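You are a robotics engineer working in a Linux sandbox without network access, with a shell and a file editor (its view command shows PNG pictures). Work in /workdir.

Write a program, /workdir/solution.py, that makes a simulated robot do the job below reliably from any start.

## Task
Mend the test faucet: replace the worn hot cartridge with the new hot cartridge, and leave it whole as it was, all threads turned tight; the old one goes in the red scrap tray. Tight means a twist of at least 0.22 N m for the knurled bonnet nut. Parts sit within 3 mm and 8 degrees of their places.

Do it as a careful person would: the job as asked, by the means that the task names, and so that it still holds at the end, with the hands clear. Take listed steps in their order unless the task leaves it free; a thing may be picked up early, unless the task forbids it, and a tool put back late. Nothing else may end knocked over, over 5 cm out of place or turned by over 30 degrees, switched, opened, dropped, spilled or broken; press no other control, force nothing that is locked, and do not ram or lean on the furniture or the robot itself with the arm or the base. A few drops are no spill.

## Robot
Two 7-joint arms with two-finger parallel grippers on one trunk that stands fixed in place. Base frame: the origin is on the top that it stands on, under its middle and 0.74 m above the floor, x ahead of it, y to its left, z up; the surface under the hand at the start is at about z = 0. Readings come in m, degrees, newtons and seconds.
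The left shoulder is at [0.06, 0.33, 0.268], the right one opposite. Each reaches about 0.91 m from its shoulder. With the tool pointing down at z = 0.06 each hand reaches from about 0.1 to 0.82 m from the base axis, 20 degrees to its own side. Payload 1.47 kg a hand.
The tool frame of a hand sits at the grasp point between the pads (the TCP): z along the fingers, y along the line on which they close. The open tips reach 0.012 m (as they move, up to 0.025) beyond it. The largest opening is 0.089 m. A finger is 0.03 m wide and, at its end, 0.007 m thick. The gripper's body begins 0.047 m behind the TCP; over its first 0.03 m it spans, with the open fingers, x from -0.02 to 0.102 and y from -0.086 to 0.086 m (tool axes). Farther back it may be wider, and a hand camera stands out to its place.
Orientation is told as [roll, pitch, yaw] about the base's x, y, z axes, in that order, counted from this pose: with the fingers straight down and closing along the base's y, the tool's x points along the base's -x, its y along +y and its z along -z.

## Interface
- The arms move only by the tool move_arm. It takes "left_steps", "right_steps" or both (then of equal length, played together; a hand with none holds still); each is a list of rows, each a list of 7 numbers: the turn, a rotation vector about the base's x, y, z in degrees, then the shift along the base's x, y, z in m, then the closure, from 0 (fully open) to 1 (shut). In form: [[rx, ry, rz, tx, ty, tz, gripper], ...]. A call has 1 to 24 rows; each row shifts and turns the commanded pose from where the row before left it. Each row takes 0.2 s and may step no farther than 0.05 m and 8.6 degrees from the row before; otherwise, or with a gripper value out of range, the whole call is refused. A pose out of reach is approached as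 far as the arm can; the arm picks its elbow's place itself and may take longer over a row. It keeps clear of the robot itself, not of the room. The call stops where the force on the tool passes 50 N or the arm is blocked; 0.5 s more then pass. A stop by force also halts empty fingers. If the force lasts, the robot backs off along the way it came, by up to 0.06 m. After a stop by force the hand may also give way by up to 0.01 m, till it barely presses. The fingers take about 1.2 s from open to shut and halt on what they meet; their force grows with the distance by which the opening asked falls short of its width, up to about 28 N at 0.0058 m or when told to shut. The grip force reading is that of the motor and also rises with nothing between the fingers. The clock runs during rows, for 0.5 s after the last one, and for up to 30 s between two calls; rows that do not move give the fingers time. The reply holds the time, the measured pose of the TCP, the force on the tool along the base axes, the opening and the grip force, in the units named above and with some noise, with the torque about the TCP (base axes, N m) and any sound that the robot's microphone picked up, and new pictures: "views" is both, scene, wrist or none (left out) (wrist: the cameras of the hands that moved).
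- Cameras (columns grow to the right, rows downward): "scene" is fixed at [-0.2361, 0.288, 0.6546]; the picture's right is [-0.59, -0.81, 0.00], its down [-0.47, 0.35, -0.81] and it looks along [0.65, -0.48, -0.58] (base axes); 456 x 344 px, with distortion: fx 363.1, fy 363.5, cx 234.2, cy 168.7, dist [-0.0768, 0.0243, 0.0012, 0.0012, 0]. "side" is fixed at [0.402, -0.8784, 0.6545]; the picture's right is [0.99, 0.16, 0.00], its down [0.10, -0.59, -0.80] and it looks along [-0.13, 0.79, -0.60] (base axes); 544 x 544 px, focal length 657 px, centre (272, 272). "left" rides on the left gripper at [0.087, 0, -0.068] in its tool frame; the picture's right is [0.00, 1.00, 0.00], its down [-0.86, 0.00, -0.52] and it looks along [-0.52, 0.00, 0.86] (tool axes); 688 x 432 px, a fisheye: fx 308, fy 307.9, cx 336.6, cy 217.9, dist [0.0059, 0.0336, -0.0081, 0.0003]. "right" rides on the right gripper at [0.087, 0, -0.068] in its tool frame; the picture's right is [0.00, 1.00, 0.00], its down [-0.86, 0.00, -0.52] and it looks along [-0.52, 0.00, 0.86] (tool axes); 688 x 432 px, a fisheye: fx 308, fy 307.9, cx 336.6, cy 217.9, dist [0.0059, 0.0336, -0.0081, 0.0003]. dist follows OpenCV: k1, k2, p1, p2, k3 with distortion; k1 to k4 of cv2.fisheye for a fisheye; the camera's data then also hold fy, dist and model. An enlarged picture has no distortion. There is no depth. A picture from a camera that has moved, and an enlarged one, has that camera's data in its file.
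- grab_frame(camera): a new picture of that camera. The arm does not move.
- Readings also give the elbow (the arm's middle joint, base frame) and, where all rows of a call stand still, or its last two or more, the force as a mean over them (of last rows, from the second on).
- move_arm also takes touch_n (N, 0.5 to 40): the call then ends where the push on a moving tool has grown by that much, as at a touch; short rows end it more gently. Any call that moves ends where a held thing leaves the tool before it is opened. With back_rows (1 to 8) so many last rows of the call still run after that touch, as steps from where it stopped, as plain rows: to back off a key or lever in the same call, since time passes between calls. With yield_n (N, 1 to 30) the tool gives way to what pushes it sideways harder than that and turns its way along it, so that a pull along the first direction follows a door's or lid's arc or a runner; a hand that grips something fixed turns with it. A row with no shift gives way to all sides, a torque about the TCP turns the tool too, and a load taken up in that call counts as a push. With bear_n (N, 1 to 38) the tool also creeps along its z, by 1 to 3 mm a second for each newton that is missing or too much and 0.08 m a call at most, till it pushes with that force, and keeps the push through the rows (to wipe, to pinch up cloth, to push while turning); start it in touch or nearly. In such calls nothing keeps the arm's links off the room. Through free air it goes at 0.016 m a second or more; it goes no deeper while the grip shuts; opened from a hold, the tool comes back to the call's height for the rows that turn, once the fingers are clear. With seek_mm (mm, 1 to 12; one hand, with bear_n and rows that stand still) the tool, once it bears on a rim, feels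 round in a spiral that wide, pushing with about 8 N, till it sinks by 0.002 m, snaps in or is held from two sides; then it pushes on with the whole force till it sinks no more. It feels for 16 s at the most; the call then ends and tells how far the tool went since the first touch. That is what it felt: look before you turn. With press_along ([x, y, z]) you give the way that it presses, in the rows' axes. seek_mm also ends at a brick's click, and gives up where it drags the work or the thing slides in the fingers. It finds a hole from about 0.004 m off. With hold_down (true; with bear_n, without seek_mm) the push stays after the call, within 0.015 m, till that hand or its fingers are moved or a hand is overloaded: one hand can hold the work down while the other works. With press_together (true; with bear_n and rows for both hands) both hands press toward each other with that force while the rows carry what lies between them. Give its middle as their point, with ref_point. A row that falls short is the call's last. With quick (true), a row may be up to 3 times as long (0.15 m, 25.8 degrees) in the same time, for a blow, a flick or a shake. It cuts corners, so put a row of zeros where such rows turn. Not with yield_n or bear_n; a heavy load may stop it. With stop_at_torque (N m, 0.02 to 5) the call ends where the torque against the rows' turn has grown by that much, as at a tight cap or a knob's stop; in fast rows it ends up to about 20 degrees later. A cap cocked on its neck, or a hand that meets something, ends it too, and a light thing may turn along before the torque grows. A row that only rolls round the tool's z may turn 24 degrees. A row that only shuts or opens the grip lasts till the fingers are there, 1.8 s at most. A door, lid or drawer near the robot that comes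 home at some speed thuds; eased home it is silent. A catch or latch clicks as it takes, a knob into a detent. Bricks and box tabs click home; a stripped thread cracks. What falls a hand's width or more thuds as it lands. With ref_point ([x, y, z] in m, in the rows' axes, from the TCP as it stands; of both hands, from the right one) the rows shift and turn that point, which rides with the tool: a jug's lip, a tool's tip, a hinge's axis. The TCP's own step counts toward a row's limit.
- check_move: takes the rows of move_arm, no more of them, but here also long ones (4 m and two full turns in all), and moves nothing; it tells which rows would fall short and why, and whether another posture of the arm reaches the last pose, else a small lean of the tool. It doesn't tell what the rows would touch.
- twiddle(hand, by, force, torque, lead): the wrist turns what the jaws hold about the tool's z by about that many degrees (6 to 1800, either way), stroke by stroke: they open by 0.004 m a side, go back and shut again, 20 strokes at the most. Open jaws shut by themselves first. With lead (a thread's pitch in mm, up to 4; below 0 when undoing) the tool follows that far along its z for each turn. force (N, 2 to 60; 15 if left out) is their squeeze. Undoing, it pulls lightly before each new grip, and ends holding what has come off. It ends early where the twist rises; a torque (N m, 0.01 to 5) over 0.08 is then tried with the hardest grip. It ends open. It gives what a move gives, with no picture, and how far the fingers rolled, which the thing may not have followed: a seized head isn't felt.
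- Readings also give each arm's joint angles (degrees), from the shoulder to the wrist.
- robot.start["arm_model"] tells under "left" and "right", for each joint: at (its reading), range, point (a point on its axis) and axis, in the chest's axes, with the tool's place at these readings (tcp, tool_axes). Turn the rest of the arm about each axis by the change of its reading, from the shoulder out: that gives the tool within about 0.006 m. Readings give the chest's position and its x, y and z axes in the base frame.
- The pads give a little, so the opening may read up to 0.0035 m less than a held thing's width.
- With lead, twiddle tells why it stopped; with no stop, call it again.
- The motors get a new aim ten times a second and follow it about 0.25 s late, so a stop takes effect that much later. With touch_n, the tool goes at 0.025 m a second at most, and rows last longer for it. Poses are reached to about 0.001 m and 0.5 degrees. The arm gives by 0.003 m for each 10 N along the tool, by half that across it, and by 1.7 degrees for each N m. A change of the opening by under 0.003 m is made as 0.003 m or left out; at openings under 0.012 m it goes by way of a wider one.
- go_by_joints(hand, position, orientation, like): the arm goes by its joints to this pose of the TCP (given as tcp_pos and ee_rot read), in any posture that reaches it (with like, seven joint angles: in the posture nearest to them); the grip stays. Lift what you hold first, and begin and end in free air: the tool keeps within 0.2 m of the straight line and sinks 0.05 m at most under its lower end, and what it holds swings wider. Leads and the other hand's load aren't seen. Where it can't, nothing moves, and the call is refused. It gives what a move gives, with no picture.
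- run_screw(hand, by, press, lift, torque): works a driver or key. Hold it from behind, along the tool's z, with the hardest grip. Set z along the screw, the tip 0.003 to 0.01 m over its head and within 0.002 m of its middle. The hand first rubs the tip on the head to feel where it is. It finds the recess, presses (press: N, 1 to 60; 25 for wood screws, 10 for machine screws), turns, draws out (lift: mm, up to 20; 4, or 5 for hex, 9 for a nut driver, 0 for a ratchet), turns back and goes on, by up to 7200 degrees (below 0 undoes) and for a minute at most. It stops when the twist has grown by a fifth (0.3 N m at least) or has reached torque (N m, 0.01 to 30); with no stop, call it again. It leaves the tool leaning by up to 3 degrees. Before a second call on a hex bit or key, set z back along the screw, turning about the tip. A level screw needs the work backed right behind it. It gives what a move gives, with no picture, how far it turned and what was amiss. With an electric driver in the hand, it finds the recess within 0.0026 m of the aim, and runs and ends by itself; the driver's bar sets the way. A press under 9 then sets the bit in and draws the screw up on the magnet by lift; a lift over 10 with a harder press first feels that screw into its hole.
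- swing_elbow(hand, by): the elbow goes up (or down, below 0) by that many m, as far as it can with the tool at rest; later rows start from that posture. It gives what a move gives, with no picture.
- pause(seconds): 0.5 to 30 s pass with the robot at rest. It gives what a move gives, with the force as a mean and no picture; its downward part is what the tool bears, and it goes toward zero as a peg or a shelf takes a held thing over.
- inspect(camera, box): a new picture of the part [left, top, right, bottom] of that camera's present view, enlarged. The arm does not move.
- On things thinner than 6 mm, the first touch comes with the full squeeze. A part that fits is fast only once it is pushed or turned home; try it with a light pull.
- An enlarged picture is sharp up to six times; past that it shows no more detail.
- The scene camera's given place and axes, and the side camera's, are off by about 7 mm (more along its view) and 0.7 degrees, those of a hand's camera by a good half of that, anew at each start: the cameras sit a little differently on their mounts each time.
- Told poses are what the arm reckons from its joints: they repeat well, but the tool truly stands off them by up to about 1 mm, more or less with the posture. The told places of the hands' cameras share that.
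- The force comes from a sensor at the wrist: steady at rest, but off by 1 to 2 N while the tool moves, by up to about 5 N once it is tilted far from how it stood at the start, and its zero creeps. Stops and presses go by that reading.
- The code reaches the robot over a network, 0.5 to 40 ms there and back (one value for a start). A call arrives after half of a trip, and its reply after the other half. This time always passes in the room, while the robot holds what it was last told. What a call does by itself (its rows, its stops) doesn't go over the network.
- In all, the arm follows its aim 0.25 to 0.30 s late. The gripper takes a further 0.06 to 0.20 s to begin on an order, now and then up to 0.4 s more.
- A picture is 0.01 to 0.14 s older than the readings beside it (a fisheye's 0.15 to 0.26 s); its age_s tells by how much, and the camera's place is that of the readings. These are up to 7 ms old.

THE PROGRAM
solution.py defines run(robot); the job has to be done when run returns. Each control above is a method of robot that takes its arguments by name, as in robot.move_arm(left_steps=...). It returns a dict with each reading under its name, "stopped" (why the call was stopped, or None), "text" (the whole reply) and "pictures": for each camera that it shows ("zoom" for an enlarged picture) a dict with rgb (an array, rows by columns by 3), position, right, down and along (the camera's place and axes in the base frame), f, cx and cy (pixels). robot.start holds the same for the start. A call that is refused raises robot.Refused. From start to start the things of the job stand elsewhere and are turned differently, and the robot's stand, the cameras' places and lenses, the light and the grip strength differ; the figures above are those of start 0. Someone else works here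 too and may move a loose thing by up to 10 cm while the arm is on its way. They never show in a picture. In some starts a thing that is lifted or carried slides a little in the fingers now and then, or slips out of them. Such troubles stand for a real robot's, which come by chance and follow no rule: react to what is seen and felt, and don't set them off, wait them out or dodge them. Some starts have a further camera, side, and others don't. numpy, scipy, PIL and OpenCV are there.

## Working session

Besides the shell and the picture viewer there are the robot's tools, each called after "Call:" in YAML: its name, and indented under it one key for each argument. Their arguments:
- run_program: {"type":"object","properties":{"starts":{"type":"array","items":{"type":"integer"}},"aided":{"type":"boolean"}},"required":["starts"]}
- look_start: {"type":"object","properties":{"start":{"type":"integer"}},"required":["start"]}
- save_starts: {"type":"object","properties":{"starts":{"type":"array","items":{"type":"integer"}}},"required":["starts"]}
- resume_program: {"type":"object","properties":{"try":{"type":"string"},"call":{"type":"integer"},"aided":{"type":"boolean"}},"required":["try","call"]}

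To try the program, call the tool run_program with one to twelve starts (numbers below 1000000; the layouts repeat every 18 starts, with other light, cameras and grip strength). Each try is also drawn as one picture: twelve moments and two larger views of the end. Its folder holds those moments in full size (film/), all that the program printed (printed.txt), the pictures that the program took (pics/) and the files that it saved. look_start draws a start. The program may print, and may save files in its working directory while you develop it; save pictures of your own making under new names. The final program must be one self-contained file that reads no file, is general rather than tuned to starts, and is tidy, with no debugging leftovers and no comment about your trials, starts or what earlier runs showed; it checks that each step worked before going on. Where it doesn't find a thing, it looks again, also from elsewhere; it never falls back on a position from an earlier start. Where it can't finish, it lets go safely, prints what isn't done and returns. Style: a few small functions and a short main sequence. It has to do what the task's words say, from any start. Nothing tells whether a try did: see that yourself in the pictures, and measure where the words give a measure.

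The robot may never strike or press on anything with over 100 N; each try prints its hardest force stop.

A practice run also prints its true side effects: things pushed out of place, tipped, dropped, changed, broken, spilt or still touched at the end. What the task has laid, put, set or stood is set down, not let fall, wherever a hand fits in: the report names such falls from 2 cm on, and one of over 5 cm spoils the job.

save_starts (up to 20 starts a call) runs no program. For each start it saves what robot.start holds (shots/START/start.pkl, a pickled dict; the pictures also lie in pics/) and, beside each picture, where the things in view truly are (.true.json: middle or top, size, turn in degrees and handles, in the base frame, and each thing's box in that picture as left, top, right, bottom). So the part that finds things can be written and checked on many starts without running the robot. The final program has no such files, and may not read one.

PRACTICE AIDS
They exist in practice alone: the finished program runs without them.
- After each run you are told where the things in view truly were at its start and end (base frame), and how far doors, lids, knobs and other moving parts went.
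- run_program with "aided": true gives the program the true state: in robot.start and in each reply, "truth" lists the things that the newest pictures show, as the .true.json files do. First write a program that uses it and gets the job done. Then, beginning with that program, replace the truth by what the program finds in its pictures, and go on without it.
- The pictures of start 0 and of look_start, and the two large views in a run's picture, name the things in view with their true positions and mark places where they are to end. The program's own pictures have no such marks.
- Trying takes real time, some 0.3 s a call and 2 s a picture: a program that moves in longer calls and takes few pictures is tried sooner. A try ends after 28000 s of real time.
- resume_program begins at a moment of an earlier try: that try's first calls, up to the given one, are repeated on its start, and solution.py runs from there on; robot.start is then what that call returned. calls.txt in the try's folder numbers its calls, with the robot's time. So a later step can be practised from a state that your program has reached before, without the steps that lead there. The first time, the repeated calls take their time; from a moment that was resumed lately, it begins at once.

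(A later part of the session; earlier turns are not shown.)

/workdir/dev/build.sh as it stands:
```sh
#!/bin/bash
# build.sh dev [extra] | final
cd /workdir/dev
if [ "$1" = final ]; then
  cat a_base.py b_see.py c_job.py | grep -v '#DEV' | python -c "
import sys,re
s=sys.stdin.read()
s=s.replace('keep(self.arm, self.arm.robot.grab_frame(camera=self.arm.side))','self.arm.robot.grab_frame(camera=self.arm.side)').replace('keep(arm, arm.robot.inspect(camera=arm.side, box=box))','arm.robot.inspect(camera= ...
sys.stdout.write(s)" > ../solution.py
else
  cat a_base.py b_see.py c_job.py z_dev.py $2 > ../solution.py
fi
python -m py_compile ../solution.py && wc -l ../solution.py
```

```bash
cd /workdir/dev; sed -n 1,330p c_job.py
```

```text
# ---------------------------------------------------------------- finding things

RESTS = np.r_[[UP, -UP], heading(np.arange(0, 360, 10)), *[unit(heading(np.arange(0, 360, 20)) + way) for way in (UP, -UP)]]
STEM_TOP = 0.09
SURE, FAIR, POOR = 0.3, 0.22, 0.18


class Part:
    """A part of the valve, and where it was last known to be: its middle, its axis and its own x axis (mark).

    Seat is its underside's height on the valve. The pads take it across its girth, pinch over its underside, the tips
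    keeping low over that; or in a rough grip of another width, to get it out of a corner. Balks are the yaws of failed grips.
    """

    def __init__(self, name, shape, seat, girth, pinch, low):
        self.name, self.shape, self.seat, self.girth, self.pinch, self.low = name, shape, seat, girth, pinch, low
        self.middle, self.axis, self.mark, self.width, self.balks = None, UP, heading(0), girth, []
        self.lost = self.fitted = self.rough = False

    def rod(self):
        half = self.axis * max(0, self.shape.height / 2 - self.shape.radius)
        return self.middle - half, self.middle + half, self.shape.radius + SKIN

    def balk(self, yaw):
        self.lost, self.balks = True, self.balks + [yaw]


class Scout:
    """Finds the faucet and what stands round it, sends the spare arm aside, and keeps track of the parts."""

    def __init__(self, robot):
        self.robot, self.room, self.outlooks, self.doubted = robot, Room(), None, []
        arms = [Arm(robot, side, self.room) for side in ("left", "right")]
        self.spot_faucet(arms)
        self.arm, spare = sorted(arms, key=lambda arm: length(arm.base - self.room.faucet.world(BOARD[0])))
        self.eye = Eye(self.arm)
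        self.stow(spare)
        self.first_views = self.survey()
        self.measure_room(self.first_views)

    def spot_faucet(self, arms):
        views = [View(picture) for picture in self.robot.start["pictures"].values()]
        for turn, arm in itertools.product((0, 90, 90, -270), arms):
            if self.guess_faucet(views):
                return
            arm.route([(0, [pose([*arm.aim[:2], 0.42], arm.aim[3] + turn)])])
            views = [Eye(arm).wide(), View(self.robot.grab_frame(camera="scene")["pictures"]["scene"])]
        raise Trouble("the faucet does not show")

    def guess_faucet(self, views):
        merit, faucet = max((guess for view in views for guess in faucet_guesses(view)), key=lambda guess: guess[0], default=(0, None))
        say('faucet merit %.2f' % merit, faucet and (faucet.origin, faucet.yaw))  #DEV
        if merit > 0.2:
            self.room.faucet = faucet
        return merit > 0.2

    def stow(self, arm):
        side = np.sign(arm.base[1])
        arm.route([(30 * k, [pose(arm.base + 0.26 * heading(side * way) + 0.42 * UP, yaw)])
                   for k, way in enumerate((20, 0, -15)) for yaw in range(0, 360, 30)])
        tcp, axes, points, _ = arm.chain(arm.joints)
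        bones = [*points[[1, 3, 5, 6]], tcp - 0.03 * axes[:, 2]]
        self.room.rods.update({f"spare arm {k}": (a, b, 0.06) for k, (a, b) in enumerate(zip(bones, bones[1:]))})

    def survey(self):
        """Four views from high over the hot valve, from the same poses each time."""
        arm, above, views = self.arm, self.room.faucet.origin + 0.33 * UP, []
        inward = bearing(arm.base - above)
        turns = np.copysign(1, wrap(arm.aim[3] - inward)) * np.array([135, 45, -45, -135])
        self.outlooks = self.outlooks or [[(abs(off), [pose(above, inward + turn + off)]) for off in (0, -20, 20, -40, 40)] for turn in turns]
        arm.jaws(OPEN)
        for options in self.outlooks:
            options[:] = [(0, arm.travel(options))]
            views.append(self.eye.wide())
        return views

    def elsewhere(self):
        """Pairs of views from other places round the faucet."""
        for u, v in itertools.product((0.35, 0.1, -0.15), (-0.2, 0.0)):
            with contextlib.suppress(Trouble):
                yield self.look_twice(self.room.faucet.world([u, v, 0]), (0.3,), self.eye.wide)

    def look_twice(self, spot, distances, look, views=()):
        """Adds two views of the spot, along free rays that lie well apart, the fingers pointing at it from one of these distances."""
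        stands = grid(distances, range(0, 360, 20), (0, -20, -35, 20))
        poses = np.array([backed(pose(spot, yaw, tilt), far) for far, yaw, tilt in stands])
        rays = unit(poses[:, :3] + tool_axes(poses) @ CAMERA - spot)
        gaps = self.room.distance(spot + np.multiply.outer(np.arange(0.02, 0.2, 0.01), rays), self.room.stacked(spot)).min(0)
        costs = 200 * stands[:, 0] + np.abs(stands[:, 2]) + 8000 * np.maximum(0, 0.015 - gaps)
        for _ in range(2):
            alike = sum(rays @ unit(view.eye - spot) > 0.91 for view in views)
            self.arm.travel(list(zip(costs + 300 * alike, poses[:, None])))
            views = [*views, look()]
        return views

    def measure_room(self, views):
        room = self.room
        self.guess_faucet(views)
        self.eye.mount, room.faucet = calibrate(views, room.faucet)
        room.rods["valve"] = (room.faucet.origin, room.faucet.origin + 0.048 * UP, 0.018)
        room.leaflet = find_leaflet(views, room.faucet)
        self.locate_tray(views)
        points = room.faucet.world(grid(np.arange(-0.36, 0.56, 0.005), np.arange(-0.36, 0.16, 0.005), [0]))
        things = cKDTree(points[clutter(views, points) > 0.12])
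        spots = room.faucet.world(grid(np.arange(-0.3, 0.5, 0.01), np.arange(-0.3, 0.1, 0.01), [0]))
        self.bare = spots[things.query(spots)[0] > 0.04]
        say('room', room.faucet.origin, room.faucet.yaw, 'leaflet', room.faucet.local(room.leaflet.origin), 'tray', room.faucet.local(room.tray.origin), 'bare', len(self.bare))  #DEV

    def locate_tray(self, views):
        for views in itertools.chain([views], self.elsewhere()):
            tray = find_tray(views)
            if tray:
                self.room.tray = tray
                return
        raise Trouble("the scrap tray does not show")

    def check_tray(self):
        """Looks down at the tray, in case it has been moved."""
        stands = grid([0.2, 0.26], range(0, 360, 30), [0, -20, 20])
        self.arm.travel([(500 * high + abs(tilt), [backed(pose(self.room.tray.origin, yaw, tilt), high)]) for high, yaw, tilt in stands])
        self.locate_tray([self.eye.wide()])

    def shun(self, point):
        """Gives up a place for setting things down."""
        self.bare = self.bare[length((self.bare - point)[:, :2]) > 0.03]

    def seat(self, part):
        return self.room.faucet.origin + UP * (part.seat + part.shape.height / 2)

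    def on_valve(self, part):
        return length((part.middle - self.seat(part))[:2]) < 0.006 and part.middle[2] > 0.03

    def resting(self, part, spot, reach, pitch, axes):
        """Places (middles, axes) that the part may have come to rest at near the spot, those on the valve too."""
        spots = spot * [1, 1, 0] + grid(*[np.arange(-reach, reach + 1e-6, pitch)] * 2, [0])
        spots = spots[length(spots - self.room.faucet.origin) > 0.015]
        spots[:, 2] = self.room.perch(spots)
        places = [(spots + UP * part.shape.rise(axis), np.tile(axis, (len(spots), 1))) for axis in axes]
        if length((spot - self.room.faucet.origin)[:2]) < reach + 0.01:
            stack = self.seat(part) + np.outer(np.arange(0, STEM_TOP - part.seat + 0.001, pitch), UP)
            places += [(stack, np.tile(axis, (len(stack), 1))) for axis in axes[:2]]
        return [np.concatenate(arrays) for arrays in zip(*places)]

    def note(self, part, views, middle, axis, score):
        """Takes a fit as the part's place, if it is good enough."""
        part.lost = score < FAIR
        truth_line(self, part, middle, axis, score)  #DEV
        if not part.lost:
            if part.balks and length(middle - part.middle) > 0.02:
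                part.balks = []
            part.middle, part.axis, part.mark = middle, axis, part.shape.spin(views, middle, axis, part.mark)
            self.room.rods[part.name] = part.rod()
        return not part.lost

    def sight(self, part):
        """From where the hand is, measures the part; true if it is about where it should be."""
        views = [self.eye.close(part.middle)]
        if self.on_valve(part):
            places, moves = self.resting(part, self.seat(part), 0, 0.001, [part.axis]), np.diag([0.3, 0.3, 1])
        else:
            places, moves = (part.middle + grid(*[np.arange(-0.012, 0.0121, 0.0015)] * 2, [0]), part.axis), np.eye(3)[:2]
        return self.note(part, views, *part.shape.search(views, *places, 0.0015, moves))

    def examine(self, part, spot):
        """The part's best fit near a spot, however it lies, seen from two sides or in doubt from four: views, middle, axis, score."""
        views, middle = [], spot
        while len(views) < 4:
            spot = middle * [1, 1, 0] + UP * (0.02 + self.room.perch(middle))
            views = self.look_twice(spot, (0.11, 0.15, 0.2), lambda: self.eye.close(spot, 0.06), views)
            middle, axis, _ = part.shape.search(views, *self.resting(part, spot, 0.024, 0.003, RESTS), 0.003, np.eye(3), loose=True)
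            scores = part.shape.scores(views, middle[None], axis, 0.0003, WARY)[:, 0]
            say('   scores', scores.round(2)); truth_line(self, part, middle, axis, np.median(scores), 'TRY')  #DEV
            if scores.min() > SURE or scores.max() < POOR:
                break
        if abs(axis[2]) > 0.99:
            axis, rest = UP * np.sign(axis[2]), self.room.perch(middle) + part.shape.rise(UP)
            middle[2] = rest if abs(middle[2] - rest) < 0.005 else middle[2]
        taken = "valve" not in self.room.stacked(middle) and self.room.distance(middle, ("board", "tray")) < -0.007
        doubt = 0.03 * (0.2 < abs(axis[2]) < 0.99) + 0.03 * sum(length(middle - place) < 0.01 for place in self.doubted)
        return views, middle, axis, 0 if taken else np.median(scores) - doubt

    def likely(self, part, views, before=None):
        """Spots worth a close look: where the table differs from the views before, and where something has the part's shape."""
        points = self.room.faucet.world(grid(np.arange(-0.4, 0.6, 0.002), np.arange(-0.4, 0.36, 0.002), [0]))
        points[:, 2] = self.room.floor(points)
        free = (self.room.distance(points + 0.012 * UP, ("board", "tray")) > 0.005) & (points[:, 0] > -0.06)
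        spots = []
        if before:
            changed = cv2.GaussianBlur(np.float32(change(before, views, points + 0.012 * UP) * free).reshape(500, -1), (0, 0), 5).ravel()
            spots = sorted(points[peaks(points, changed - 0.12, 0.04, 12)], key=lambda spot: length(spot - part.middle))
            say('changed', [(self.room.faucet.local(points[i]).round(3).tolist(), round(float(changed[i]), 2)) for i in peaks(points, changed - 0.05, 0.04, 8)])  #DEV
        points = points[free & (points[:, 2] == 0) & (clutter(views, points) > 0.08)]
        scores = np.sort(part.shape.scores(views, points + UP * part.shape.rise(UP), UP, 0.001), 0)[-2:].mean(0)
        say('shaped', [(self.room.faucet.local(points[i]).round(3).tolist(), round(float(scores[i]), 2)) for i in peaks(points, scores, 0.03, 4)])  #DEV
        return spots + list(points[peaks(points, scores, 0.03, 4)])

    def places_to_look(self, part):
        if part.middle is None:
            yield from self.likely(part, self.first_views)
        else:
            yield part.middle
            with contextlib.suppress(Trouble):
                yield from self.likely(part, self.survey(), self.first_views)
            yield from [self.seat(part), *(a for a, _, _ in self.room.standing())]

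    def best_fit(self, part, spots):
        """Examines the spots until one surely holds the part; failing that, goes by the best of them."""
        best = [], part.middle, part.axis, 0
        for spot in spots:
            with contextlib.suppress(Trouble):
                best = max(best, self.examine(part, spot), key=lambda fit: fit[3])
            if best[3] > SURE:
                return best
        self.doubted += [best[1]] * int(best[3] >= FAIR)
        return best

    def find(self, part):
        self.room.rods.pop(part.name, None)
        for spots in itertools.chain([self.places_to_look(part)], (self.likely(part, views)[:2] for views in self.elsewhere())):
            if self.note(part, *self.best_fit(part, spots)):
                return
        raise Trouble(f"the {part.name} is nowhere to be seen")


# ---------------------------------------------------------------- handling the parts

TILTS = (-35, 50)
STROKE = np.array([0, 0, 0.0005, 120, 0])
THREAD = 0.0045
TIGHT = 0.38
PLAY = 0.015
PUSH = 0.05
PUSHING_HANDS = [(0, 0), (0, -30), (180, 0), (180, 30), (180, 50), *itertools.product((90, 270), (0, -30, 30, 50))]


def righting_tilt(axis):
    """The hand's tilt that sets upright what has this axis in the tool frame; what is held endwise counts as lying."""
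    return np.degrees(np.arctan2(axis[0], -axis[2])) if abs(axis[1]) < 0.7 else 90.0


def drawn_off(p):
    """The pose from which the hand comes in to this one, and to which it leaves."""
    return backed(shifted(p, 0.015 * UP), 0.06 + 0.0005 * abs(p[4]))


class Fitter:
    """Takes the parts from place to place with one hand."""

    def __init__(self, robot):
        self.scout = Scout(robot)
        self.arm, self.room, self.held = self.scout.arm, self.scout.room, None
        self.knob = Part("knob", KNOB, 0.077, 0.0455, 0.0145, 0.002)
        self.sleeve = Part("trim sleeve", SLEEVE, 0.03, 0.045, 0.02, 0.006)
        self.nut = Part("bonnet nut", NUT, 0.042, 0.038, 0.0085, 0.002)
        self.worn, self.new = (Part(name, CARTRIDGE, 0.034, 0.012, 0.038, 0.025) for name in ("worn cartridge", "new cartridge"))
        for part in (self.knob, self.sleeve, self.nut, self.worn):
            part.middle, part.mark = self.scout.seat(part), self.room.faucet.axes[0]
            self.room.rods[part.name] = part.rod()

    def bring(self, part, place, arrived):
        """Works on until the part is seen to have arrived, taking it up again from wherever a mishap leaves it."""
        for attempt in range(24):
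            self.arm.whim = np.clip(25 * (attempt - 1), 0, 100)
            if part.lost:
                self.scout.find(part)
            if not self.held and arrived(part):
                return
            try:
                (self.take if not self.held else self.park if part.rough else place)(part)
            except Trouble as trouble:
                print(f"With the {part.name}: {trouble}.")
                say('TROUBLE', part.name, trouble)  #DEV
                self.recover(part)
        raise Trouble(f"the {part.name} would not go to its place")

    def recover(self, part):
        """Frees the hand after a mishap, with the part if it is still held."""
        arm = self.arm
        self.scout.shun(arm.pose[:3])
        with contextlib.suppress(Trouble):
            arm.stay(3)
        if self.held and abs(arm.width - part.width) > 0.004:
            self.let_go(part)
            part.lost = True
        elif not self.held and arm.closure == 1:
            self.let_go(part)
        with contextlib.suppress(Trouble):
            arm.rise(max(0.01, 0.16 - arm.aim[2]), touch_n=15)
            if self.held:
                self.gauge(part)

    # ------------------------------------------------------------ taking

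    def approach(self, part, yaw, tilt=0, aside=0):
        """The poses that lead to the grip on the part, the grip last."""
        along = 0 if part.rough else max(part.pinch, part.low + 0.019 * length(part.axis[:2])) - part.shape.height / 2
        lowest = part.middle[2] - part.shape.rise(part.axis) + (part.low if part.axis[2] > 0.9 else 0.002)
        grip = kept_over(backed(pose(part.middle + along * part.axis + aside * heading(yaw), yaw, tilt), 0.013), lowest, part.width)
        return [drawn_off(grip), shifted(grip, 0.015 * UP), grip]

    def grips(self, part, slant):
        """The ways to take the part, as options for travel; best are those from which it can be set upright."""
        on_valve, level = self.scout.on_valve(part), abs(part.axis[2]) > 0.97
        first, step = (bearing(part.mark), 45 if part is self.knob and not part.rough else 15) if level else (bearing(part.axis) + slant, 180)
        tilts = [0] if on_valve else [0, -10, -20, -30, 10, 20, 30, 45, *[-42, 60] * part.rough]
        asides = np.array([0, -1, 1, -2, 2]) * (0.01 if part.shape is CARTRIDGE and slant != 90 else 0.006) if part.rough else [0]
        for yaw, tilt, aside in itertools.product(first + np.arange(0, 360, step), tilts, asides):
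            stops = self.approach(part, yaw, tilt, aside)
            stops += [stops[-1] + STROKE] * int(on_valve and part is self.nut)
            upright = 0 if part.rough else righting_tilt(part.axis @ tool_axes(stops[-1]))
            awry = abs(wrap((yaw + stops[-1][3]) / 2 - bearing(part.mark), 180 if part.shape is CARTRIDGE else 360))
            cost = 0.3 * awry + abs(tilt) + 2000 * abs(aside) + 200 * (abs(upright) > 5) + 5 * abs(upright - np.clip(upright, *TILTS))
            yield cost + 150 * sum(abs(wrap(yaw - balk, 180)) < 40 for balk in part.balks), stops

    def under(self, part):
        """The names of the part and of what it is on or in, which the fingers may come close to."""
        room, middle = self.room, part.middle
        return [part.name, *room.stacked(middle), *["tray"] * int(room.in_tray(middle)), *["board"] * int(room.on_board(middle))]

    def take(self, part):
        """Picks the part up by its proper grip, or else by a rough one at some slant to its axis; failing that, pushes it."""
        if self.scout.on_valve(part):
            return self.pick(part)
        for slant in ([None, None, 0] if abs(part.axis[2]) > 0.97 else [None, 0, 90, 25, -25, 55, -55])[len(part.balks):]:
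            with contextlib.suppress(NoWay):
                return self.pick(part, slant)
        self.push_clear(part)
```

```bash
cd /workdir/dev; sed -n 330,603p c_job.py; cat z_dev.py; cat mk.sh ed.py
```

```text
    def reach_for(self, part, slant):
        """Brings the open fingers round the part, after a last look at it."""
        arm, middle, mark, part.rough = self.arm, part.middle, part.mark, slant is not None
        part.width = 2 * part.shape.rise(part.axis, heading(bearing(part.axis) + slant + 90)) if part.rough else part.girth
        arm.jaws(part.width + (0.01 if part.rough else PLAY))
        stops = arm.travel(list(self.grips(part, slant or 0)), self.under(part))
        if not self.scout.sight(part) and not part.balks:
            part.balk(stops[0][3])
            raise Trouble("it is not where it was")
        part.lost, turned = False, wrap(bearing(part.mark) - bearing(mark)) * (part is self.knob and part.axis[2] > 0.97)
        if length((part.middle - middle)[:2]) > 0.004 or abs(turned) > 8:
            raise Trouble("it has been moved")
        above, near, grip = stops[:3] + pose(part.middle - middle, turned)
        arm.move(above)
        if arm.move(near, touch_n=6) or arm.move(grip, 0.004, touch_n=6) and arm.pose[2] - grip[2] > 0.004:
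            part.balk(grip[3])
            raise Trouble("the fingers met something on their way down")

    def pushes(self, part):
        """The ways to push the part along with the shut fingertips, as options for travel; best are those toward open ground."""
        rise = part.shape.rise(part.axis)
        for way in range(0, 360, 15):
            track = part.middle + np.outer([0, PUSH / 3, PUSH], heading(way))
            gaps = np.minimum(*(self.room.distance(track + UP * height, self.under(part)) for height in (0, 0.09)))
            cost = 20000 * max(0, gaps[0] - gaps[1]) + 4000 * max(0, 0.08 - gaps[2]) + 1000 * max(0, 0.25 - length(track[2] - self.arm.base))
            for (turn, tilt), low in itertools.product(PUSHING_HANDS, (0.004 - rise, rise - 0.01)):
                behind = part.shape.rise(part.axis, heading(way)) + (0.011 if turn % 180 else 0.016)
                tip = pose(part.middle + UP * low - (behind + 0.003) * heading(way), way + turn, tilt)
                start = kept_over(backed(tip, tip_reach(0)), tip[2], 0)
                yield cost + abs(tilt) + 500 * low, [drawn_off(start), start, shifted(start, track[2] - track[0])]

    def push_clear(self, part):
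        """Pushes a part that the fingers cannot get round to where there is more room."""
        arm = self.arm
        part.lost, part.balks = True, []
        arm.jaws(0)
        _, start, end = arm.travel(list(self.pushes(part)), self.under(part))
        if not arm.move(start, 0.01, touch_n=6):
            arm.move(end, 0.01, touch_n=8)
            part.middle = part.middle + (arm.aim - start)[:3]
            arm.move(arm.aim + 0.15 * (start - end))
        arm.move(drawn_off(arm.aim))

    def pick(self, part, slant=None):
        self.reach_for(part, slant)
        arm, grip, on_valve = self.arm, self.arm.aim, self.scout.on_valve(part)
        self.grip(part)
        self.in_hand = np.array([part.middle - arm.pose[:3], part.axis, part.mark]) @ arm.axes * [[1, on_valve, 1], [1, 1, 1], [1, 1, 1]]
        if on_valve and part is self.nut:
            self.unscrew(part, grip)
        self.held, self.tilt, part.fitted, part.balks = part, grip[4], False, []
        self.room.rods.pop(part.name, None)
        self.scout.shun(part.middle)
        arm.load = np.array([[*self.in_hand[0], max(part.shape.radius, part.shape.height / 2)]])
        arm.rise(0.01, 0.0025)
        arm.move(shifted(arm.aim, UP * (STEM_TOP + 0.02 - part.seat)) if on_valve else drawn_off(grip), 0.01)

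    def grip(self, part):
        self.arm.jaws(0)
        if part.rough and self.arm.width > 0.005:
            part.width = self.arm.width
        if abs(self.arm.width - part.width) > 0.004:
            part.balk(self.arm.aim[3])
            raise Trouble("the fingers did not close on it")

    def unscrew(self, nut, grip):
        """Undoes the nut stroke by stroke, until it follows a light pull."""
        arm = self.arm
        for _ in range(16):
            arm.move(grip + STROKE, turn=20)
            grip, nut.middle = shifted(grip, STROKE[:3]), nut.middle + STROKE[:3]
            if nut.middle[2] - self.scout.seat(nut)[2] > 0.003:
                arm.rise(0.003, 0.0015)
                arm.stay(3)
                if arm.force[2] > -3:
                    return
                arm.rise(-0.003)
            arm.jaws(nut.width + 0.01)
            arm.move(grip, turn=20)
            self.grip(nut)
        raise Trouble("it does not come off its thread")

    # ------------------------------------------------------------ setting down

    def carrying(self, middle, yaw, tilt):
        """The hand's pose that has the held part's middle at this point."""
        hand = pose(middle, yaw, tilt)
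        return shifted(hand, -tool_axes(hand) @ self.in_hand[0])

    def let_go(self, part):
        if self.held:
            part.middle, part.axis, part.mark = self.in_hand @ self.arm.axes.T + [self.arm.pose[:3], 0 * UP, 0 * UP]
        self.held, self.arm.load = None, np.zeros((0, 4))
        self.arm.jaws(part.width + PLAY)

    def set_down(self, part, spots, tilts, skip=()):
        """Stands or lays the held part on the best of the spots; spots and tilts come with their costs."""
        arm, options = self.arm, []
        for (far, spot), (odd, tilt), yaw in itertools.product(spots, tilts, range(0, 360, 30)):
            axis = tool_axes(pose(spot, yaw, tilt)) @ self.in_hand[1]
            down = kept_over(self.carrying(spot + UP * part.shape.rise(axis), yaw, tilt), spot[2] + 0.002, arm.width)
            again = pose(spot + 0.035 * UP, bearing(axis) + 180, -30)
            awkward = arm.strain(again) + 300 * (arm.clearance(again[None])[0] < 0.015) if abs(axis[2]) < 0.7 and not skip else 0
            options.append((far + odd + awkward, [shifted(drawn_off(down), 0.04 * UP), drawn_off(down), down]))
        _, above, down = arm.travel(options, skip, part.width + PLAY)
        arm.move(above)
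        if arm.move(shifted(down, 0.009 * UP), touch_n=4) or not arm.rise(-0.02, 0.002, touch_n=3):
            raise Trouble("it did not come down where it should")
        self.let_go(part)
        part.lost = True
        arm.move(drawn_off(arm.aim))
        if part.axis[2] > 0.997:
            part.axis, part.middle[2] = UP, self.room.floor(part.middle) + part.shape.rise(UP)
            self.scout.sight(part)

    def park(self, part):
        """Sets the part down on the bare table: upright, or on its side if it has to be turned over in two goes."""
        arm, room, spots = self.arm, self.room, self.scout.bare
        own, other, gaps = length(spots - arm.base), length(spots - arm.base * [1, -1, 1]), room.distance(spots + 0.02 * UP)
        cramped = np.maximum(0, [0.27 - own, own - 0.62, 0.24 - other, 6 * (0.21 - other), 0.16 - spots[:, 0], 3 * (0.07 - gaps)]).sum(0)
        costs, fit = 300 * length(spots - room.faucet.origin) + 1000 * cramped, (gaps > 0.05) & (own > 0.2) & (spots[:, 0] > 0.05)
        upright = righting_tilt(self.in_hand[1])
        wanted = upright if abs(upright - np.clip(upright, *TILTS)) < 22 else upright - np.copysign(90, upright)
        best = self.tilt if part.rough else np.clip(wanted, *TILTS)
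        tilts = [(0, best)] + [(60, 0.9 * best), (400, wrap(upright, 90))] * int(abs(best) > 31)
        self.set_down(part, [(costs[i], spots[i]) for i in peaks(spots, fit * (1000 - costs), 0.04, 25)], tilts)

    def parked(self, part):
        return part.axis[2] > 0.97 and self.room.distance(part.middle, [part.name]) > 0.04

    def scrap(self, part):
        """Sets the part down in the tray; off its middle or aslant only if something is in the hand's way."""
        spots, rest = grid([0, -0.025, 0.025], [0, -0.012, 0.012], [0.004]), wrap(righting_tilt(self.in_hand[1]), 90)
        tilts = [(6 * abs(lean), rest + lean) for lean in (0, -12, 12, -25, 25, -40, 40)]
        self.scout.check_tray()
        self.set_down(part, zip(3000 * length(spots), self.room.tray.world(spots)), tilts, ["tray"])
        self.scout.check_tray()

    def scrapped(self, part):
        return self.room.in_tray(part.middle) and part.middle[2] < 0.04

    # ------------------------------------------------------------ fitting

    def gauge(self, part):
        """Measures where the part sits in the fingers, in case it has slid."""
        arm = self.arm
        view = self.scout.eye.close(arm.pose[:3] + arm.axes @ self.in_hand[0])
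        view.window = lambda points: np.abs((points - arm.pose[:3]) @ arm.axes[:, 1]) < 0.45 * part.width
        places = arm.pose[:3] + (self.in_hand[0] + grid(np.arange(-0.008, 0.0081, 0.001), [0], np.arange(-0.01, 0.0101, 0.001))) @ arm.axes.T
        middle, _, score = part.shape.search([view], places, arm.axes @ self.in_hand[1], 0.001, np.eye(3))
        truth_line(self.scout, part, middle, UP, score); say('GAUGE', (1000 * self.in_hand[0]).round(1), (1000 * (middle - arm.pose[:3]) @ arm.axes).round(1))  #DEV
        if score > 0.2:
            self.in_hand[0] = (middle - arm.pose[:3]) @ arm.axes

    def put_on(self, part):
        arm, seat, faucet = self.arm, self.scout.seat(part), self.room.faucet
        tilt = righting_tilt(self.in_hand[1])
        if abs(tilt) > 5:
            return self.park(part)
        own = faucet.yaw - bearing(tool_axes(pose(seat, 0, tilt)) @ self.in_hand[2])
        lift, options = UP * (STEM_TOP + 0.03 - part.seat), []
        for turn in np.arange(0, 360, part.shape.period):
            home = self.carrying(seat, own + turn, tilt)
            stops = [shifted(home, lift), home] + [home - STROKE] * int(part is self.nut)
            options.append((0.3 * abs(wrap((home + stops[-1])[3] / 2 - faucet.yaw)) + 40 * (turn > 0 and part is not self.nut), stops))
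        yaw = arm.travel(options, self.room.stacked(seat) + ["board"])[0][3]
        self.gauge(part)
        try:
            self.slide_on(part, self.carrying(seat, yaw, tilt))
        except Trouble:
            if abs(arm.width - part.width) > 0.004:
                raise
            arm.move(shifted(self.carrying(seat, yaw, tilt), lift), 0.005)
            return self.park(part)
        self.let_go(part)
        if part is self.nut:
            self.tighten(part, yaw)
        arm.rise(0.06)
        if part is self.knob:
            self.press_home(part)
        arm.move(self.approach(part, yaw)[0])
        self.scout.sight(part)
        part.fitted = True

    def slide_on(self, part, home):
        """Lowers the held part to its seat, feeling for the way in wherever it catches."""
        arm = self.arm
        first = 0.06 if part.shape is CARTRIDGE else STEM_TOP
        short = 0.003 + THREAD * (part is self.nut)
        arm.move(shifted(home, UP * (first + 0.006 - part.seat)), 0.01)
        for _ in range(5):
            arm.rise(home[2] - 0.004 - arm.aim[2], 0.003, touch_n=4)
            gap = arm.pose[2] - home[2]
            say('GAP', part.name, round(gap, 4), (1000 * (arm.pose - home)[:2]).round(1))  #DEV
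            if gap < short:
                return
            if part.shape is CARTRIDGE and gap < 0.008:
                arm.play(through([arm.aim + [0, 0, 0, turn, 0] for turn in (0, 12, -12, 0)], turn=2)[1:], bear_n=4)
            else:
                arm.stay(4, bear_n=6, seek_mm=3)
        raise Trouble("it does not slide on")

    def tighten(self, nut, yaw):
        """Runs the nut down stroke by stroke, and once it resists turns it on by degrees until the twist is enough."""
        arm, twists = self.arm, [0]
        for stroke in range(14):
            nut.middle, nut.axis = self.scout.seat(nut) + UP * max(0, THREAD - stroke * STROKE[2]), UP
            grip = self.approach(nut, yaw)[-1]
            arm.move(grip, turn=20)
            zero = arm.torque[2]
            self.grip(nut)
            while wrap(yaw - arm.aim[3] - STROKE[3] / 2) < STROKE[3] / 2 - 1:
                if twists[-1] < 0.1 and not arm.move(grip - STROKE, turn=10, stop_at_torque=0.15):
                    break
                arm.move(arm.aim - [0, 0, 0, 2, 0])
                twists.append(arm.torque[2] - zero)
                say('TWIST', round(twists[-1], 3))  #DEV
                if np.mean(twists[-2:]) > TIGHT:
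                    return arm.jaws(nut.width + PLAY)
            arm.jaws(nut.width + 0.01)
        raise Trouble("it does not get tight")

    def press_home(self, knob):
        """Presses on the knob with the shut fingertips until it snaps."""
        arm = self.arm
        arm.jaws(0)
        top = self.scout.seat(knob) + UP * (KNOB.height / 2 + tip_reach(0))
        arm.move(pose(top + 0.012 * UP, arm.aim[3]), 0.01)
        arm.rise(-0.016, 0.002, touch_n=4)
        arm.heard.clear()
        for _ in range(14):
            if "snap" in str(arm.heard) or arm.force[2] > 38:
                break
            arm.rise(-0.0015)
        arm.rise(0.03)
        arm.jaws(knob.width + PLAY)
        if "snap" not in str(arm.heard):
            raise Trouble("it did not snap home")

    def seated(self, part):
        return part.fitted and self.scout.on_valve(part) and part.middle[2] - self.scout.seat(part)[2] < 0.003

    def withdraw(self):
        """Sets down whatever is still held, and lifts the hand clear."""
        with contextlib.suppress(Trouble):
            if self.held:
                self.park(self.held)
        with contextlib.suppress(Trouble):
            if self.held:
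                self.arm.rise(-self.arm.aim[2], 0.005, touch_n=3)
                self.let_go(self.held)
            self.arm.rise(max(0.01, 0.25 - self.arm.aim[2]))


def run(robot):
    try:
        fitter = Fitter(robot)
        fitter.scout.find(fitter.new)
    except (Trouble, robot.Refused) as trouble:
        return print(f"Nothing is done: {trouble}.")
    steps = [(f"take off the {part.name}", part, fitter.park, fitter.parked) for part in (fitter.knob, fitter.sleeve, fitter.nut)]
    steps += [("scrap the worn cartridge", fitter.worn, fitter.scrap, fitter.scrapped)]
    steps += [(f"fit the {part.name}", part, fitter.put_on, fitter.seated) for part in (fitter.new, fitter.nut, fitter.sleeve, fitter.knob)]
    try:
        while steps:
            say('STEP', steps[0][0])  #DEV
            fitter.bring(*steps[0][1:])
            steps.pop(0)
        print("The faucet is mended.")
    except (Trouble, robot.Refused) as trouble:
        say(traceback.format_exc())  #DEV
        print(f"Stopped, as {trouble}. Not done: {', '.join(step[0] for step in steps)}.")
    fitter.withdraw()


import time, traceback, pickle, collections
np.set_printoptions(precision=4,suppress=True,linewidth=200)
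LOG=open('log.txt','w'); DATA=[]; WHY=collections.Counter(); TRUTH={}
TNAME={'knob':'hot knob','trim sleeve':'trim sleeve','bonnet nut':'knurled bonnet nut','worn cartridge':'worn hot cartridge','new cartridge':'hot cartridge'}
def say(*a): print(*a,file=LOG,flush=True)
def log(arm, r):
    arm.reply=r
    extra=[l[:230] for l in r['text'].split('\n') if not l.startswith(('left_','right_','chest','clock','truth','left joints','right joints'))]
    extra=[e.replace('the force on the tool changed by as much as was asked','TOUCH').split('; the commanded')[0] for e in extra]
    say(f"  {arm.side[0]} t={r['clock']:.1f}",arm.pose.round(4).tolist(),'F',arm.force.tolist(),'T',arm.torque.tolist(),'w',arm.width,'j',arm.joints.round().astype(int).tolist(),extra or '')
def keep(arm,r):
    TRUTH['now']=r.get('truth') or []; TRUTH['n']=TRUTH.get('n',0)+1
    say('PIC',TRUTH['n'],list(r['pictures']))
    return r
def truth_line(scout,part,middle,axis,score,tag='FIT'):
    if middle is None: return
    ts=[t for t in TRUTH['now'] if t['name']==TNAME[part.name]]
    t=min(ts,key=lambda t:length(t['centre']-middle)) if ts else None
    say(tag,part.name,'score %.2f'%score,(1000*scout.room.faucet.local(middle)).round(1),'axis',axis.round(2),'mark was %.0f'%bearing(part.mark),
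        t and f"err {(1000*(middle-t['centre'])).round(1)} yaw {t['yaw']} tilt {t['tilt']}")
#!/bin/bash
# mk.sh MODE FROM TO
cd /workdir/dev; export OMP_NUM_THREADS=1 OPENBLAS_NUM_THREADS=1
timeout 570 python mock.py $1 $(seq $2 2 $3) > /tmp/o1.txt 2>&1 &
timeout 570 python mock.py $1 $(seq $(($2+1)) 2 $3) > /tmp/o2.txt 2>&1; wait
cat /tmp/o1.txt /tmp/o2.txt | sort -n > /tmp/o.txt; echo "OK $(grep -c ' OK ' /tmp/o.txt) of $(wc -l < /tmp/o.txt)"
def sub(path, pairs):
    s=open(path).read()
    for a,b in pairs:
        assert s.count(a)==1,(path,a,s.count(a))
        s=s.replace(a,b)
    open(path,'w').write(s)
```

```bash
cd /workdir/dev; mkdir -p old3; cp a_base.py b_see.py c_job.py old3/; ./build.sh final; awk 'length>120' ../solution.py | wc -l; awk 'length>130' ../solution.py | wc -l; awk 'length>140' ../solution.py | wc -l; which black yapf autopep8 pyflakes flake8 ruff pylint 2>/dev/null; python -c "import pyflakes" ; grep -v '#DEV' a_base.py b_see.py c_job.py -n | awk -F: '{l=$0; sub(/^[^:]*:[0-9]*:/,"",l); if (length(l)>120) print $1":"$2": "length(l)}' | tr '\n' ' '
```

```text
1222 ../solution.py
67
27
5
a_base.py:119: 123 a_base.py:140: 121 a_base.py:146: 135 a_base.py:206: 126 a_base.py:218: 125 a_base.py:315: 126 a_base.py:319: 124 a_base.py:325: 124 a_base.py:346: 122 a_base.py:353: 134 b_see.py:16: 125 b_see.py:52: 132 b_see.py:67: 122 b_see.py:82: 123 b_see.py:127: 121 b_see.py:152: 129 b_see.py:167: 136 b_see.py:174: 140 b_see.py:200: 121 b_see.py:201: 132 b_see.py:217: 136 b_see.py:220: 123 b_see.py:223: 136 b_see.py:227: 124 b_see.py:230: 136 b_see.py:237: 128 b_see.py:242: 122 b_see.py:244: 131 b_see.py:250: 141 b_see.py:251: 124 b_see.py:255: 124 b_see.py:256: 127 b_see.py:271: 125 b_see.py:277: 123 c_job.py:5: 124 c_job.py:14: 126 c_job.py:53: 135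 c_job.py:72: 142 c_job.py:86: 134 c_job.py:90: 125 c_job.py:122: 137 c_job.py:163: 121 c_job.py:167: 134 c_job.py:172: 132 c_job.py:185: 128 c_job.py:191: 137 c_job.py:221: 128 c_job.py:257: 129 c_job.py:300: 132 c_job.py:306: 142 c_job.py:308: 130 c_job.py:314: 134 c_job.py:320: 129 c_job.py:323: 126 c_job.py:326: 122 c_job.py:334: 123 c_job.py:340: 121 c_job.py:350: 129 c_job.py:355: 141 c_job.py:378: 137 c_job.py:433: 129 c_job.py:449: 124 c_job.py:450: 137 c_job.py:451: 130 c_job.py:479: 141 c_job.py:495: 135 c_job.py:591: 130 c_job.py:593: 140 Traceback (most recent call last):
  File "<string>", line 1, in <module>
    import pyflakes
ModuleNotFoundError: No module named 'pyflakes'
```

```bash
cd /workdir/dev; cat mock.py | head -170; cat ev.sh
```

```text
"""Offline stand-in: kinematics, crude physics and true perception, to test the routes and the recovery logic.
usage: mock.py MODE seeds...   MODE: plain | drop | move ; seed%18 is the layout"""
import sys,pickle,json,glob,os,time,types,numpy as np
from scipy.spatial.transform import Rotation
os.chdir('/tmp')
def make(seed,mode):
    G={}; exec(''.join(open('/workdir/dev/'+f).read() for f in('a_base.py','b_see.py','c_job.py','z_dev.py')).replace("'log.txt'",f"'mock_{mode}{seed}.txt'"),G); globals().update({k:v for k,v in G.items() if not k.startswith('__')})
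    n=seed%18; rng=np.random.default_rng(seed); T={}
    for f in glob.glob(f'/workdir/shots/{n}/pics/*.true.json'):
        for t in json.load(open(f))['things']:
            if 'centre' in t: T[t['name']]=t
    faucet=Frame(T['hot knob']['centre'],T['hot knob']['yaw']); L=T['leaflet']
    if mode=='shift':
        old=faucet; yaw=old.yaw+float(os.environ.get('TURN',0))*rng.choice([-1,1]); faucet=Frame(old.world([.1,0,0])-0.1*heading(yaw)+np.r_[rng.uniform(-.06,.08),rng.uniform(-.08,.08),0],yaw)
        L=dict(centre=faucet.world([rng.uniform(0,.25),rng.uniform(.18,.28),0]),yaw=yaw+rng.uniform(-12,12)); print(seed,'at',faucet.origin[:2].round(2),yaw,end=' ')
    true=Room(); true.faucet=faucet; true.leaflet=Frame(np.array(L['centre'])-0.0965*heading(L['yaw']+90),L['yaw']); true.tray=Frame(faucet.world([0.38,-0.06,0]),faucet.yaw)
    if n==15 and mode!='shift': true.tray=Frame(T['red scrap tray']['centre'],T['red scrap tray']['yaw'])
    true.rods['valve']=(faucet.origin,faucet.origin+0.045*UP,0.017)
    holder=faucet.world([-0.17,-0.085,0])
    S={'knob':(KNOB,0.077,0.0455),'trim sleeve':(SLEEVE,0.03,0.045),'bonnet nut':(NUT,0.042,0.038),'worn cartridge':(CARTRIDGE,0.034,0.012),'new cartridge':(CARTRIDGE,0.034,0.012)}
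    P={k:np.array([faucet.origin+UP*(s[1]+s[0].height/2),UP,faucet.axes[0]]) for k,s in S.items()}
    P['new cartridge']=np.array([T['hot cartridge']['centre'],UP,heading(T['hot cartridge']['yaw'])])
    def free(name,spot,gap):
        return true.distance(spot*[1,1,0]+0.015*UP)>gap and length((spot-holder)[:2])>gap+0.03 and all(length((spot-P[k][0])[:2])>gap+0.025 for k in P if k!=name)
    if mode=='tray' or mode=='shift' and (rng.random()<0.25 or length(true.tray.origin)<0.14 or true.tray.origin[0]<0.05):
        while 1:
            true.tray=None; t=Frame(faucet.world([rng.uniform(-.28,.4),rng.uniform(-.28,.13),0]),rng.uniform(0,180)); pts=t.world(grid([-.06,0,.06],[-.045,0,.045],[0.01]))
            if true.distance(pts).min()>0.01 and length(pts-holder).min()>0.04 and pts[:,0].min()>0.0 and min(length(t.origin-[.06,.33,0]),length(t.origin-[.06,-.33,0]),length(t.origin))>0.15: break
        true.tray=t; print(seed,'tray',faucet.local(t.origin)[:2].round(2),t.origin[:2].round(2),end=' ')
    if mode in('rand','tray','shift'):
        while 1:
            c=faucet.world([rng.uniform(-.25,.25),rng.uniform(-.25,.13),0.028])
            if free('new cartridge',c,0.05) and c[0]>0.02: break
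        P['new cartridge']=np.array([c,UP,heading(rng.uniform(0,360))])
    class Mock:
        class Refused(Exception): pass
        def __init__(s):
            s.start=pickle.load(open(f'/workdir/shots/{n}/start.pkl','rb')); s.arms={k:Arm(s,k,Room()) for k in('left','right')}
            s.r=dict(s.start,pictures={}); s.held=None; s.picks=0; s.tw=0; s.events=[]; s.j=[]; s.carry=0; s.top=0
            s.when=int(rng.choice([1,2,3,4,5,6,7,8]+[4,4,4]*(mode=='hem'))); s.armed=mode in('drop','move','hem')
        def reply(s,why=None,text=''): return dict(s.r,stopped=why,text=text)
        def check_move(s,**k): s.fresh=0; return s.reply()
        def swing_elbow(s,hand,by):
            a=s.arms[hand]; j=a.joints.astype(float)
            for _ in range(30):
                tcp,Q,pts,ln=a.chain(j); J=np.c_[np.cross(ln,tcp-pts),0.3*ln].T; nv=np.linalg.svd(J)[2][-1]
                z=[a.chain(j+d*nv)[2][3][2] for d in(-2,0,2)]; k=np.argmax(z)
                if k==1: break
                jn=s.ik(a,j+(k-1)*2*nv,a.pose[:3],a.axes)
                if abs(jn[6])>max(172,abs(j[6])): break
                j=jn
            s.r[hand+'_joint angles']=j.tolist(); a.read(s.reply()); return s.reply()
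        def ik(s,a,j,p,R):
            for _ in range(6):
                tcp,Q,pts,ln=a.chain(j); m=np.r_[p-tcp,0.3*Rotation.from_matrix(R@Q.T).as_rotvec()]
                if length(m)<0.0005: break
                J=np.c_[np.cross(ln,tcp-pts),0.3*ln].T; j=j+np.degrees(J.T@np.linalg.solve(J@J.T+1e-4*np.eye(6),m))
            return j
        def support(s,name):
            m,ax,_=P[name]
            return S[name][1]+S[name][0].height/2 if length((m-faucet.origin)[:2])<0.006 else true.floor(m)+S[name][0].rise(ax)
        def settle(s,name):
            ax=P[name][1]; P[name][1]=UP*np.sign(ax[2]) if abs(ax[2])>0.93 else unit(ax*[1,1,0])
            z=P[name][0][2]; P[name][0][2]=s.support(name); return z-P[name][0][2]
        def fits(s,name,c,ax):
            sh=S[name][0]; c=c*[1,1,0]+UP*(true.floor(c)+sh.rise(ax)); k=np.linspace(0,360,24)
            if abs(ax[2])>.9: pts=c+sh.radius*heading(k)
            else: n=np.cross(ax,UP); pts=c+grid(np.linspace(-1,1,5)*sh.height/2,[-sh.radius,sh.radius])@np.array([ax,n])
            skip=['board']*int(true.on_board(c))+['tray']*int(true.in_tray(c))
            if mode=='hem' and true.on_board(c) and not true.on_board(c+(pts-c)*0.5).all(): return False
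            return true.distance(pts,skip).min()>0 and length((pts-holder)[:,:2]).min()>0.02 and all(length((pts-P[k][0])[:,:2]).min()>S[k][0].radius for k in P if k!=name) and (true.in_tray(pts)==true.in_tray(c)).all()
        def scatter(s,name,reach,turn):
            while 1:
                c=P[name][0]+rng.uniform(0.3,1)*reach*heading(rng.uniform(0,360))
                if mode=='hem': c=faucet.world([rng.uniform(-.08,.3 if name[0]=='w' else .12),rng.uniform(-.12,.12),0])
                ax=P[name][1]
                if turn: ax=[UP,-UP,heading(rng.uniform(0,360)),heading(rng.uniform(0,360))][rng.integers(2*(S[name][0] is CARTRIDGE),4)]
                if s.fits(name,c,ax) if turn else free(name,c,0.04): break
                reach*=1.02
            P[name][0]=c; P[name][1]=ax
            P[name][2]=unit(np.cross(P[name][1],rng.normal(size=3))); s.settle(name); s.armed=False
            s.events.append(f"{mode} {name} at {P[name][0][:2].round(2)} local {faucet.local(c)[:2].round(2)} axis {P[name][1].round(1)}"); say('EVENT',s.events[-1])
        def move_arm(s,left_steps=None,right_steps=None,**o):
            side='left' if left_steps else 'right'; a=s.arms[side]; rows=np.array(left_steps or right_steps)
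            assert len(rows)<=24 and (length(rows[:,3:6])<=0.05).all() and (length(rows[:,:3])<=24).all()
            p,R,j=a.pose[:3].copy(),a.axes,a.joints; why=None; text=''
            for k,row in enumerate(rows):
                R=Rotation.from_rotvec(row[:3],degrees=True).as_matrix()@R; p=p+row[3:6]; j=s.ik(a,j,p,R); s.j.append(j)
                if abs(j[6])>175 or j[3]>180.5 or abs(j[0])>175: why='limit %s'%j.round(); break
                if 'stop_at_torque' in o and k==3: break
                tip=p+0.025*R[:,2]
                if not s.held and row[6]==1 and o.get('touch_n')==8:
                    nm=s.part.name; d=unit(row[3:6])
                    if (P[nm][0]-tip)@d<S[nm][0].rise(P[nm][1],d)+0.013:
                        for _ in range(30):
                            c=P[nm][0]+row[3:6]+rng.normal(size=3)*[.002,.002,0]; ax=Rotation.from_euler('z',rng.normal()*6,degrees=True).apply(P[nm][1])
                            if s.fits(nm,c,ax): P[nm][2]=unit(np.cross(np.cross(ax,P[nm][2]),ax)); P[nm][0],P[nm][1]=c,ax; s.settle(nm); break
                        else: why='was asked'; break
                    if k==0: s.events.append('push')
                if s.held:
                    P[s.held]=s.rel@R.T+[p,0*UP,0*UP]; d=s.support(s.held)-P[s.held][0][2]; s.carry+=length(row[3:6]); s.top=max(s.top,p[2])
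                    if d>0 and 'touch_n' in o: p=p+d*UP; P[s.held][0][2]+=d; why='was asked'; break
                    if s.armed and mode in('drop','hem') and s.picks>=s.when and length(row[3:5])>0.01 and rng.random()<0.2:
                        s.scatter(s.held,0.08,True); s.held=None; s.r[side+'_width']=0.0; why='the held thing left the tool'; break
            w=(1-rows[-1,6])*0.089
            if s.held and w>0:
                fall=s.settle(s.held)
                if fall>0.012: s.events.append(f'FALL {s.held} {fall:.3f}')
                if length((P[s.held][0]-faucet.origin)[:2])>0.006: s.events.append(f"{s.held[:4]}@{P[s.held][0][:2].round(2)}"+('' if P[s.held][1][2]>.9 else 'L'))
                s.held=None; s.fresh=1
            elif not s.held and w==0 and s.r[side+'_width']>0:
                tip=p+0.013*R[:,2]; near=[k for k in P if length(P[k][0]-tip)<0.03 and (length((P[k][0]-faucet.origin)[:2])>0.006 or k==s.part.name)]
                if near:
                    s.held=near[0]; ay=P[s.held][1]@R[:,1]
                    if 0.05<abs(ay)<0.95:
                        new=R[:,1]*np.sign(ay) if abs(ay)>0.75 and S[s.held][0] is not CARTRIDGE else unit(P[s.held][1]-ay*R[:,1])
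                        P[s.held][1]=new; P[s.held][2]=unit(np.cross(np.cross(new,P[s.held][2]),new))
                    if s.part.rough: s.events.append('rough%d/%d'%(np.degrees(np.arcsin(min(1,abs(ay)))),a.pose[4]))
                    s.rel=(P[s.held]-[p,0*UP,0*UP])@R; s.picks+=s.held!=getattr(s,'last',0) or length((p-faucet.origin)[:2])>0.01; s.last=s.held
                    s.w=S[s.held][0].height if abs(s.rel[1][1])>0.7 else S[s.held][2]
            if 'stop_at_torque' in o: why='torque'; s.tw=1
            elif s.tw and w==0: s.tw+=1
            else: s.tw=0
            s.r[side+'_ft_torque']=[0,0,0.1*s.tw]; s.r[side+'_width']=s.w if s.held else w
            s.r[side+'_tcp_pos']=p.tolist(); s.r[side+'_ee_rot']=Rotation.from_matrix(R*[-1,1,-1]).as_euler('xyz',degrees=True).tolist(); s.r[side+'_joint angles']=j.tolist()
            s.r['clock']+=0.2*len(rows)+0.5
            if w==0 and not s.held: text='heard: snap'
            a.read(s.reply()); return s.reply(why,text)
    m=Mock()
    def look(e,*a):
        e.arm.stay(); return types.SimpleNamespace(eye=e.arm.pose[:3]+e.arm.axes@CAMERA)
    Eye.wide=Eye.close=look
    def spot_faucet(s,arms): s.room.faucet=faucet
    def measure_room(s,views):
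        s.room.leaflet,s.room.tray=true.leaflet,true.tray; s.room.rods['valve']=(faucet.origin,faucet.origin+UP*0.048,0.018)
        spots=faucet.world(grid(np.arange(-0.3,0.5,0.01),np.arange(-0.3,0.1,0.01),[0]))
        s.bare=spots[(true.distance(spots+0.01*UP)>0.055)&(length(spots-holder)>0.08)&(length((spots-P['new cartridge'][0])[:,:2])>0.06)]
    def note(s,part,ok):
        m.part=part; part.lost=not ok
        if ok:
            Shape.spin=lambda *a:P[part.name][2].copy(); return NOTE(s,part,[],P[part.name][0].copy(),P[part.name][1].copy(),0.5)
    NOTE=Scout.note; G['truth_line']=lambda sc,part,mid,*a:say('FIT',part.name,mid)
    def sight(s,part):
        if not note(s,part,length(P[part.name][0]-part.middle)<0.012): return False
        if m.armed and mode=='move' and m.picks>=min(m.when,7) and not s.on_valve(part) and s.arm.width>0.02 and not getattr(m,'fresh',0): m.scatter(part.name,0.1,False)
        return True
    def examine(s,part,spot):
        spot=spot*[1,1,0]+UP*(0.02+s.room.floor(spot)); s.look_twice(spot,(0.11,0.15,0.2),s.eye.wide)
        m.part=part; Shape.spin=lambda *a:P[part.name][2].copy()
        return [],P[part.name][0].copy(),P[part.name][1].copy(),0.5*(length((P[part.name][0]-spot)[:2])<0.025)
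    Scout.spot_faucet,Scout.measure_room,Scout.sight,Scout.examine=spot_faucet,measure_room,sight,examine
    Scout.likely=lambda s,part,views,before=None:[holder,P[part.name][0]*[1,1,0]]; Scout.locate_tray=lambda *a:None; Fitter.gauge=lambda *a:None
    said=[]
    def pr(*a,**k):
        if k: return print(*a,**k)
        said.append(a[0])
        if len(said)>4 and all('clear way' in x for x in said[-5:]): said.append('x'*30); raise Mock.Refused('stuck')
    G['print']=pr
    BRING=Fitter.bring
    def bring(s,*a):
        if mode!='hem' or m.armed: BRING(s,*a)
    Fitter.bring=bring
    t=time.time(); G['run'](m); J=np.array(m.j); log=open(f'mock_{mode}{seed}.txt').read()
    print(seed,'OK ' if 'mended' in said[-1] else 'FAIL','clock %d cpu %d'%(m.r['clock'],time.time()-t),'carry %.1f top %.2f'%(m.carry,m.top),'j3 %d j4 %d j7 %d'%tuple(np.abs(J[:,[2,3,6]]).max(0)),'noway',log.count('no way'),'|',' '.join(m.events[max([0]+[i for i,e in enumerate(m.events) if e.startswith(mode)]):][:7]),'|',''.join({'n':'N'}.get(x[-20],'') or ('S' if 'left the' in x else 'W' if 'clear way' in x else 'J' if 'limit' in x else '?') for x in said[:-1]),said[-1][11:55]*('mended' not in said[-1]),flush=True)
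for seed in map(int,sys.argv[2:]):
    make(seed,sys.argv[1])
#!/bin/bash
# ev.sh RUN [from-pattern] : events, fits and troubles in short
grep -E "^(STEP|EVENT|TROUBLE|TRY|FIT|changed|   scores|   no way)" /workdir/runs/$1/log.txt | sed -E 's/ mark was -?[0-9]+//; s/ +/ /g; s/(bonnet|trim|new|worn) //' | awk '/^ scores/{s=$0; sub(/ scores/,"",s); next} /^TRY/{print $0 s; next} {print}' | cut -c1-${2:-150}
```

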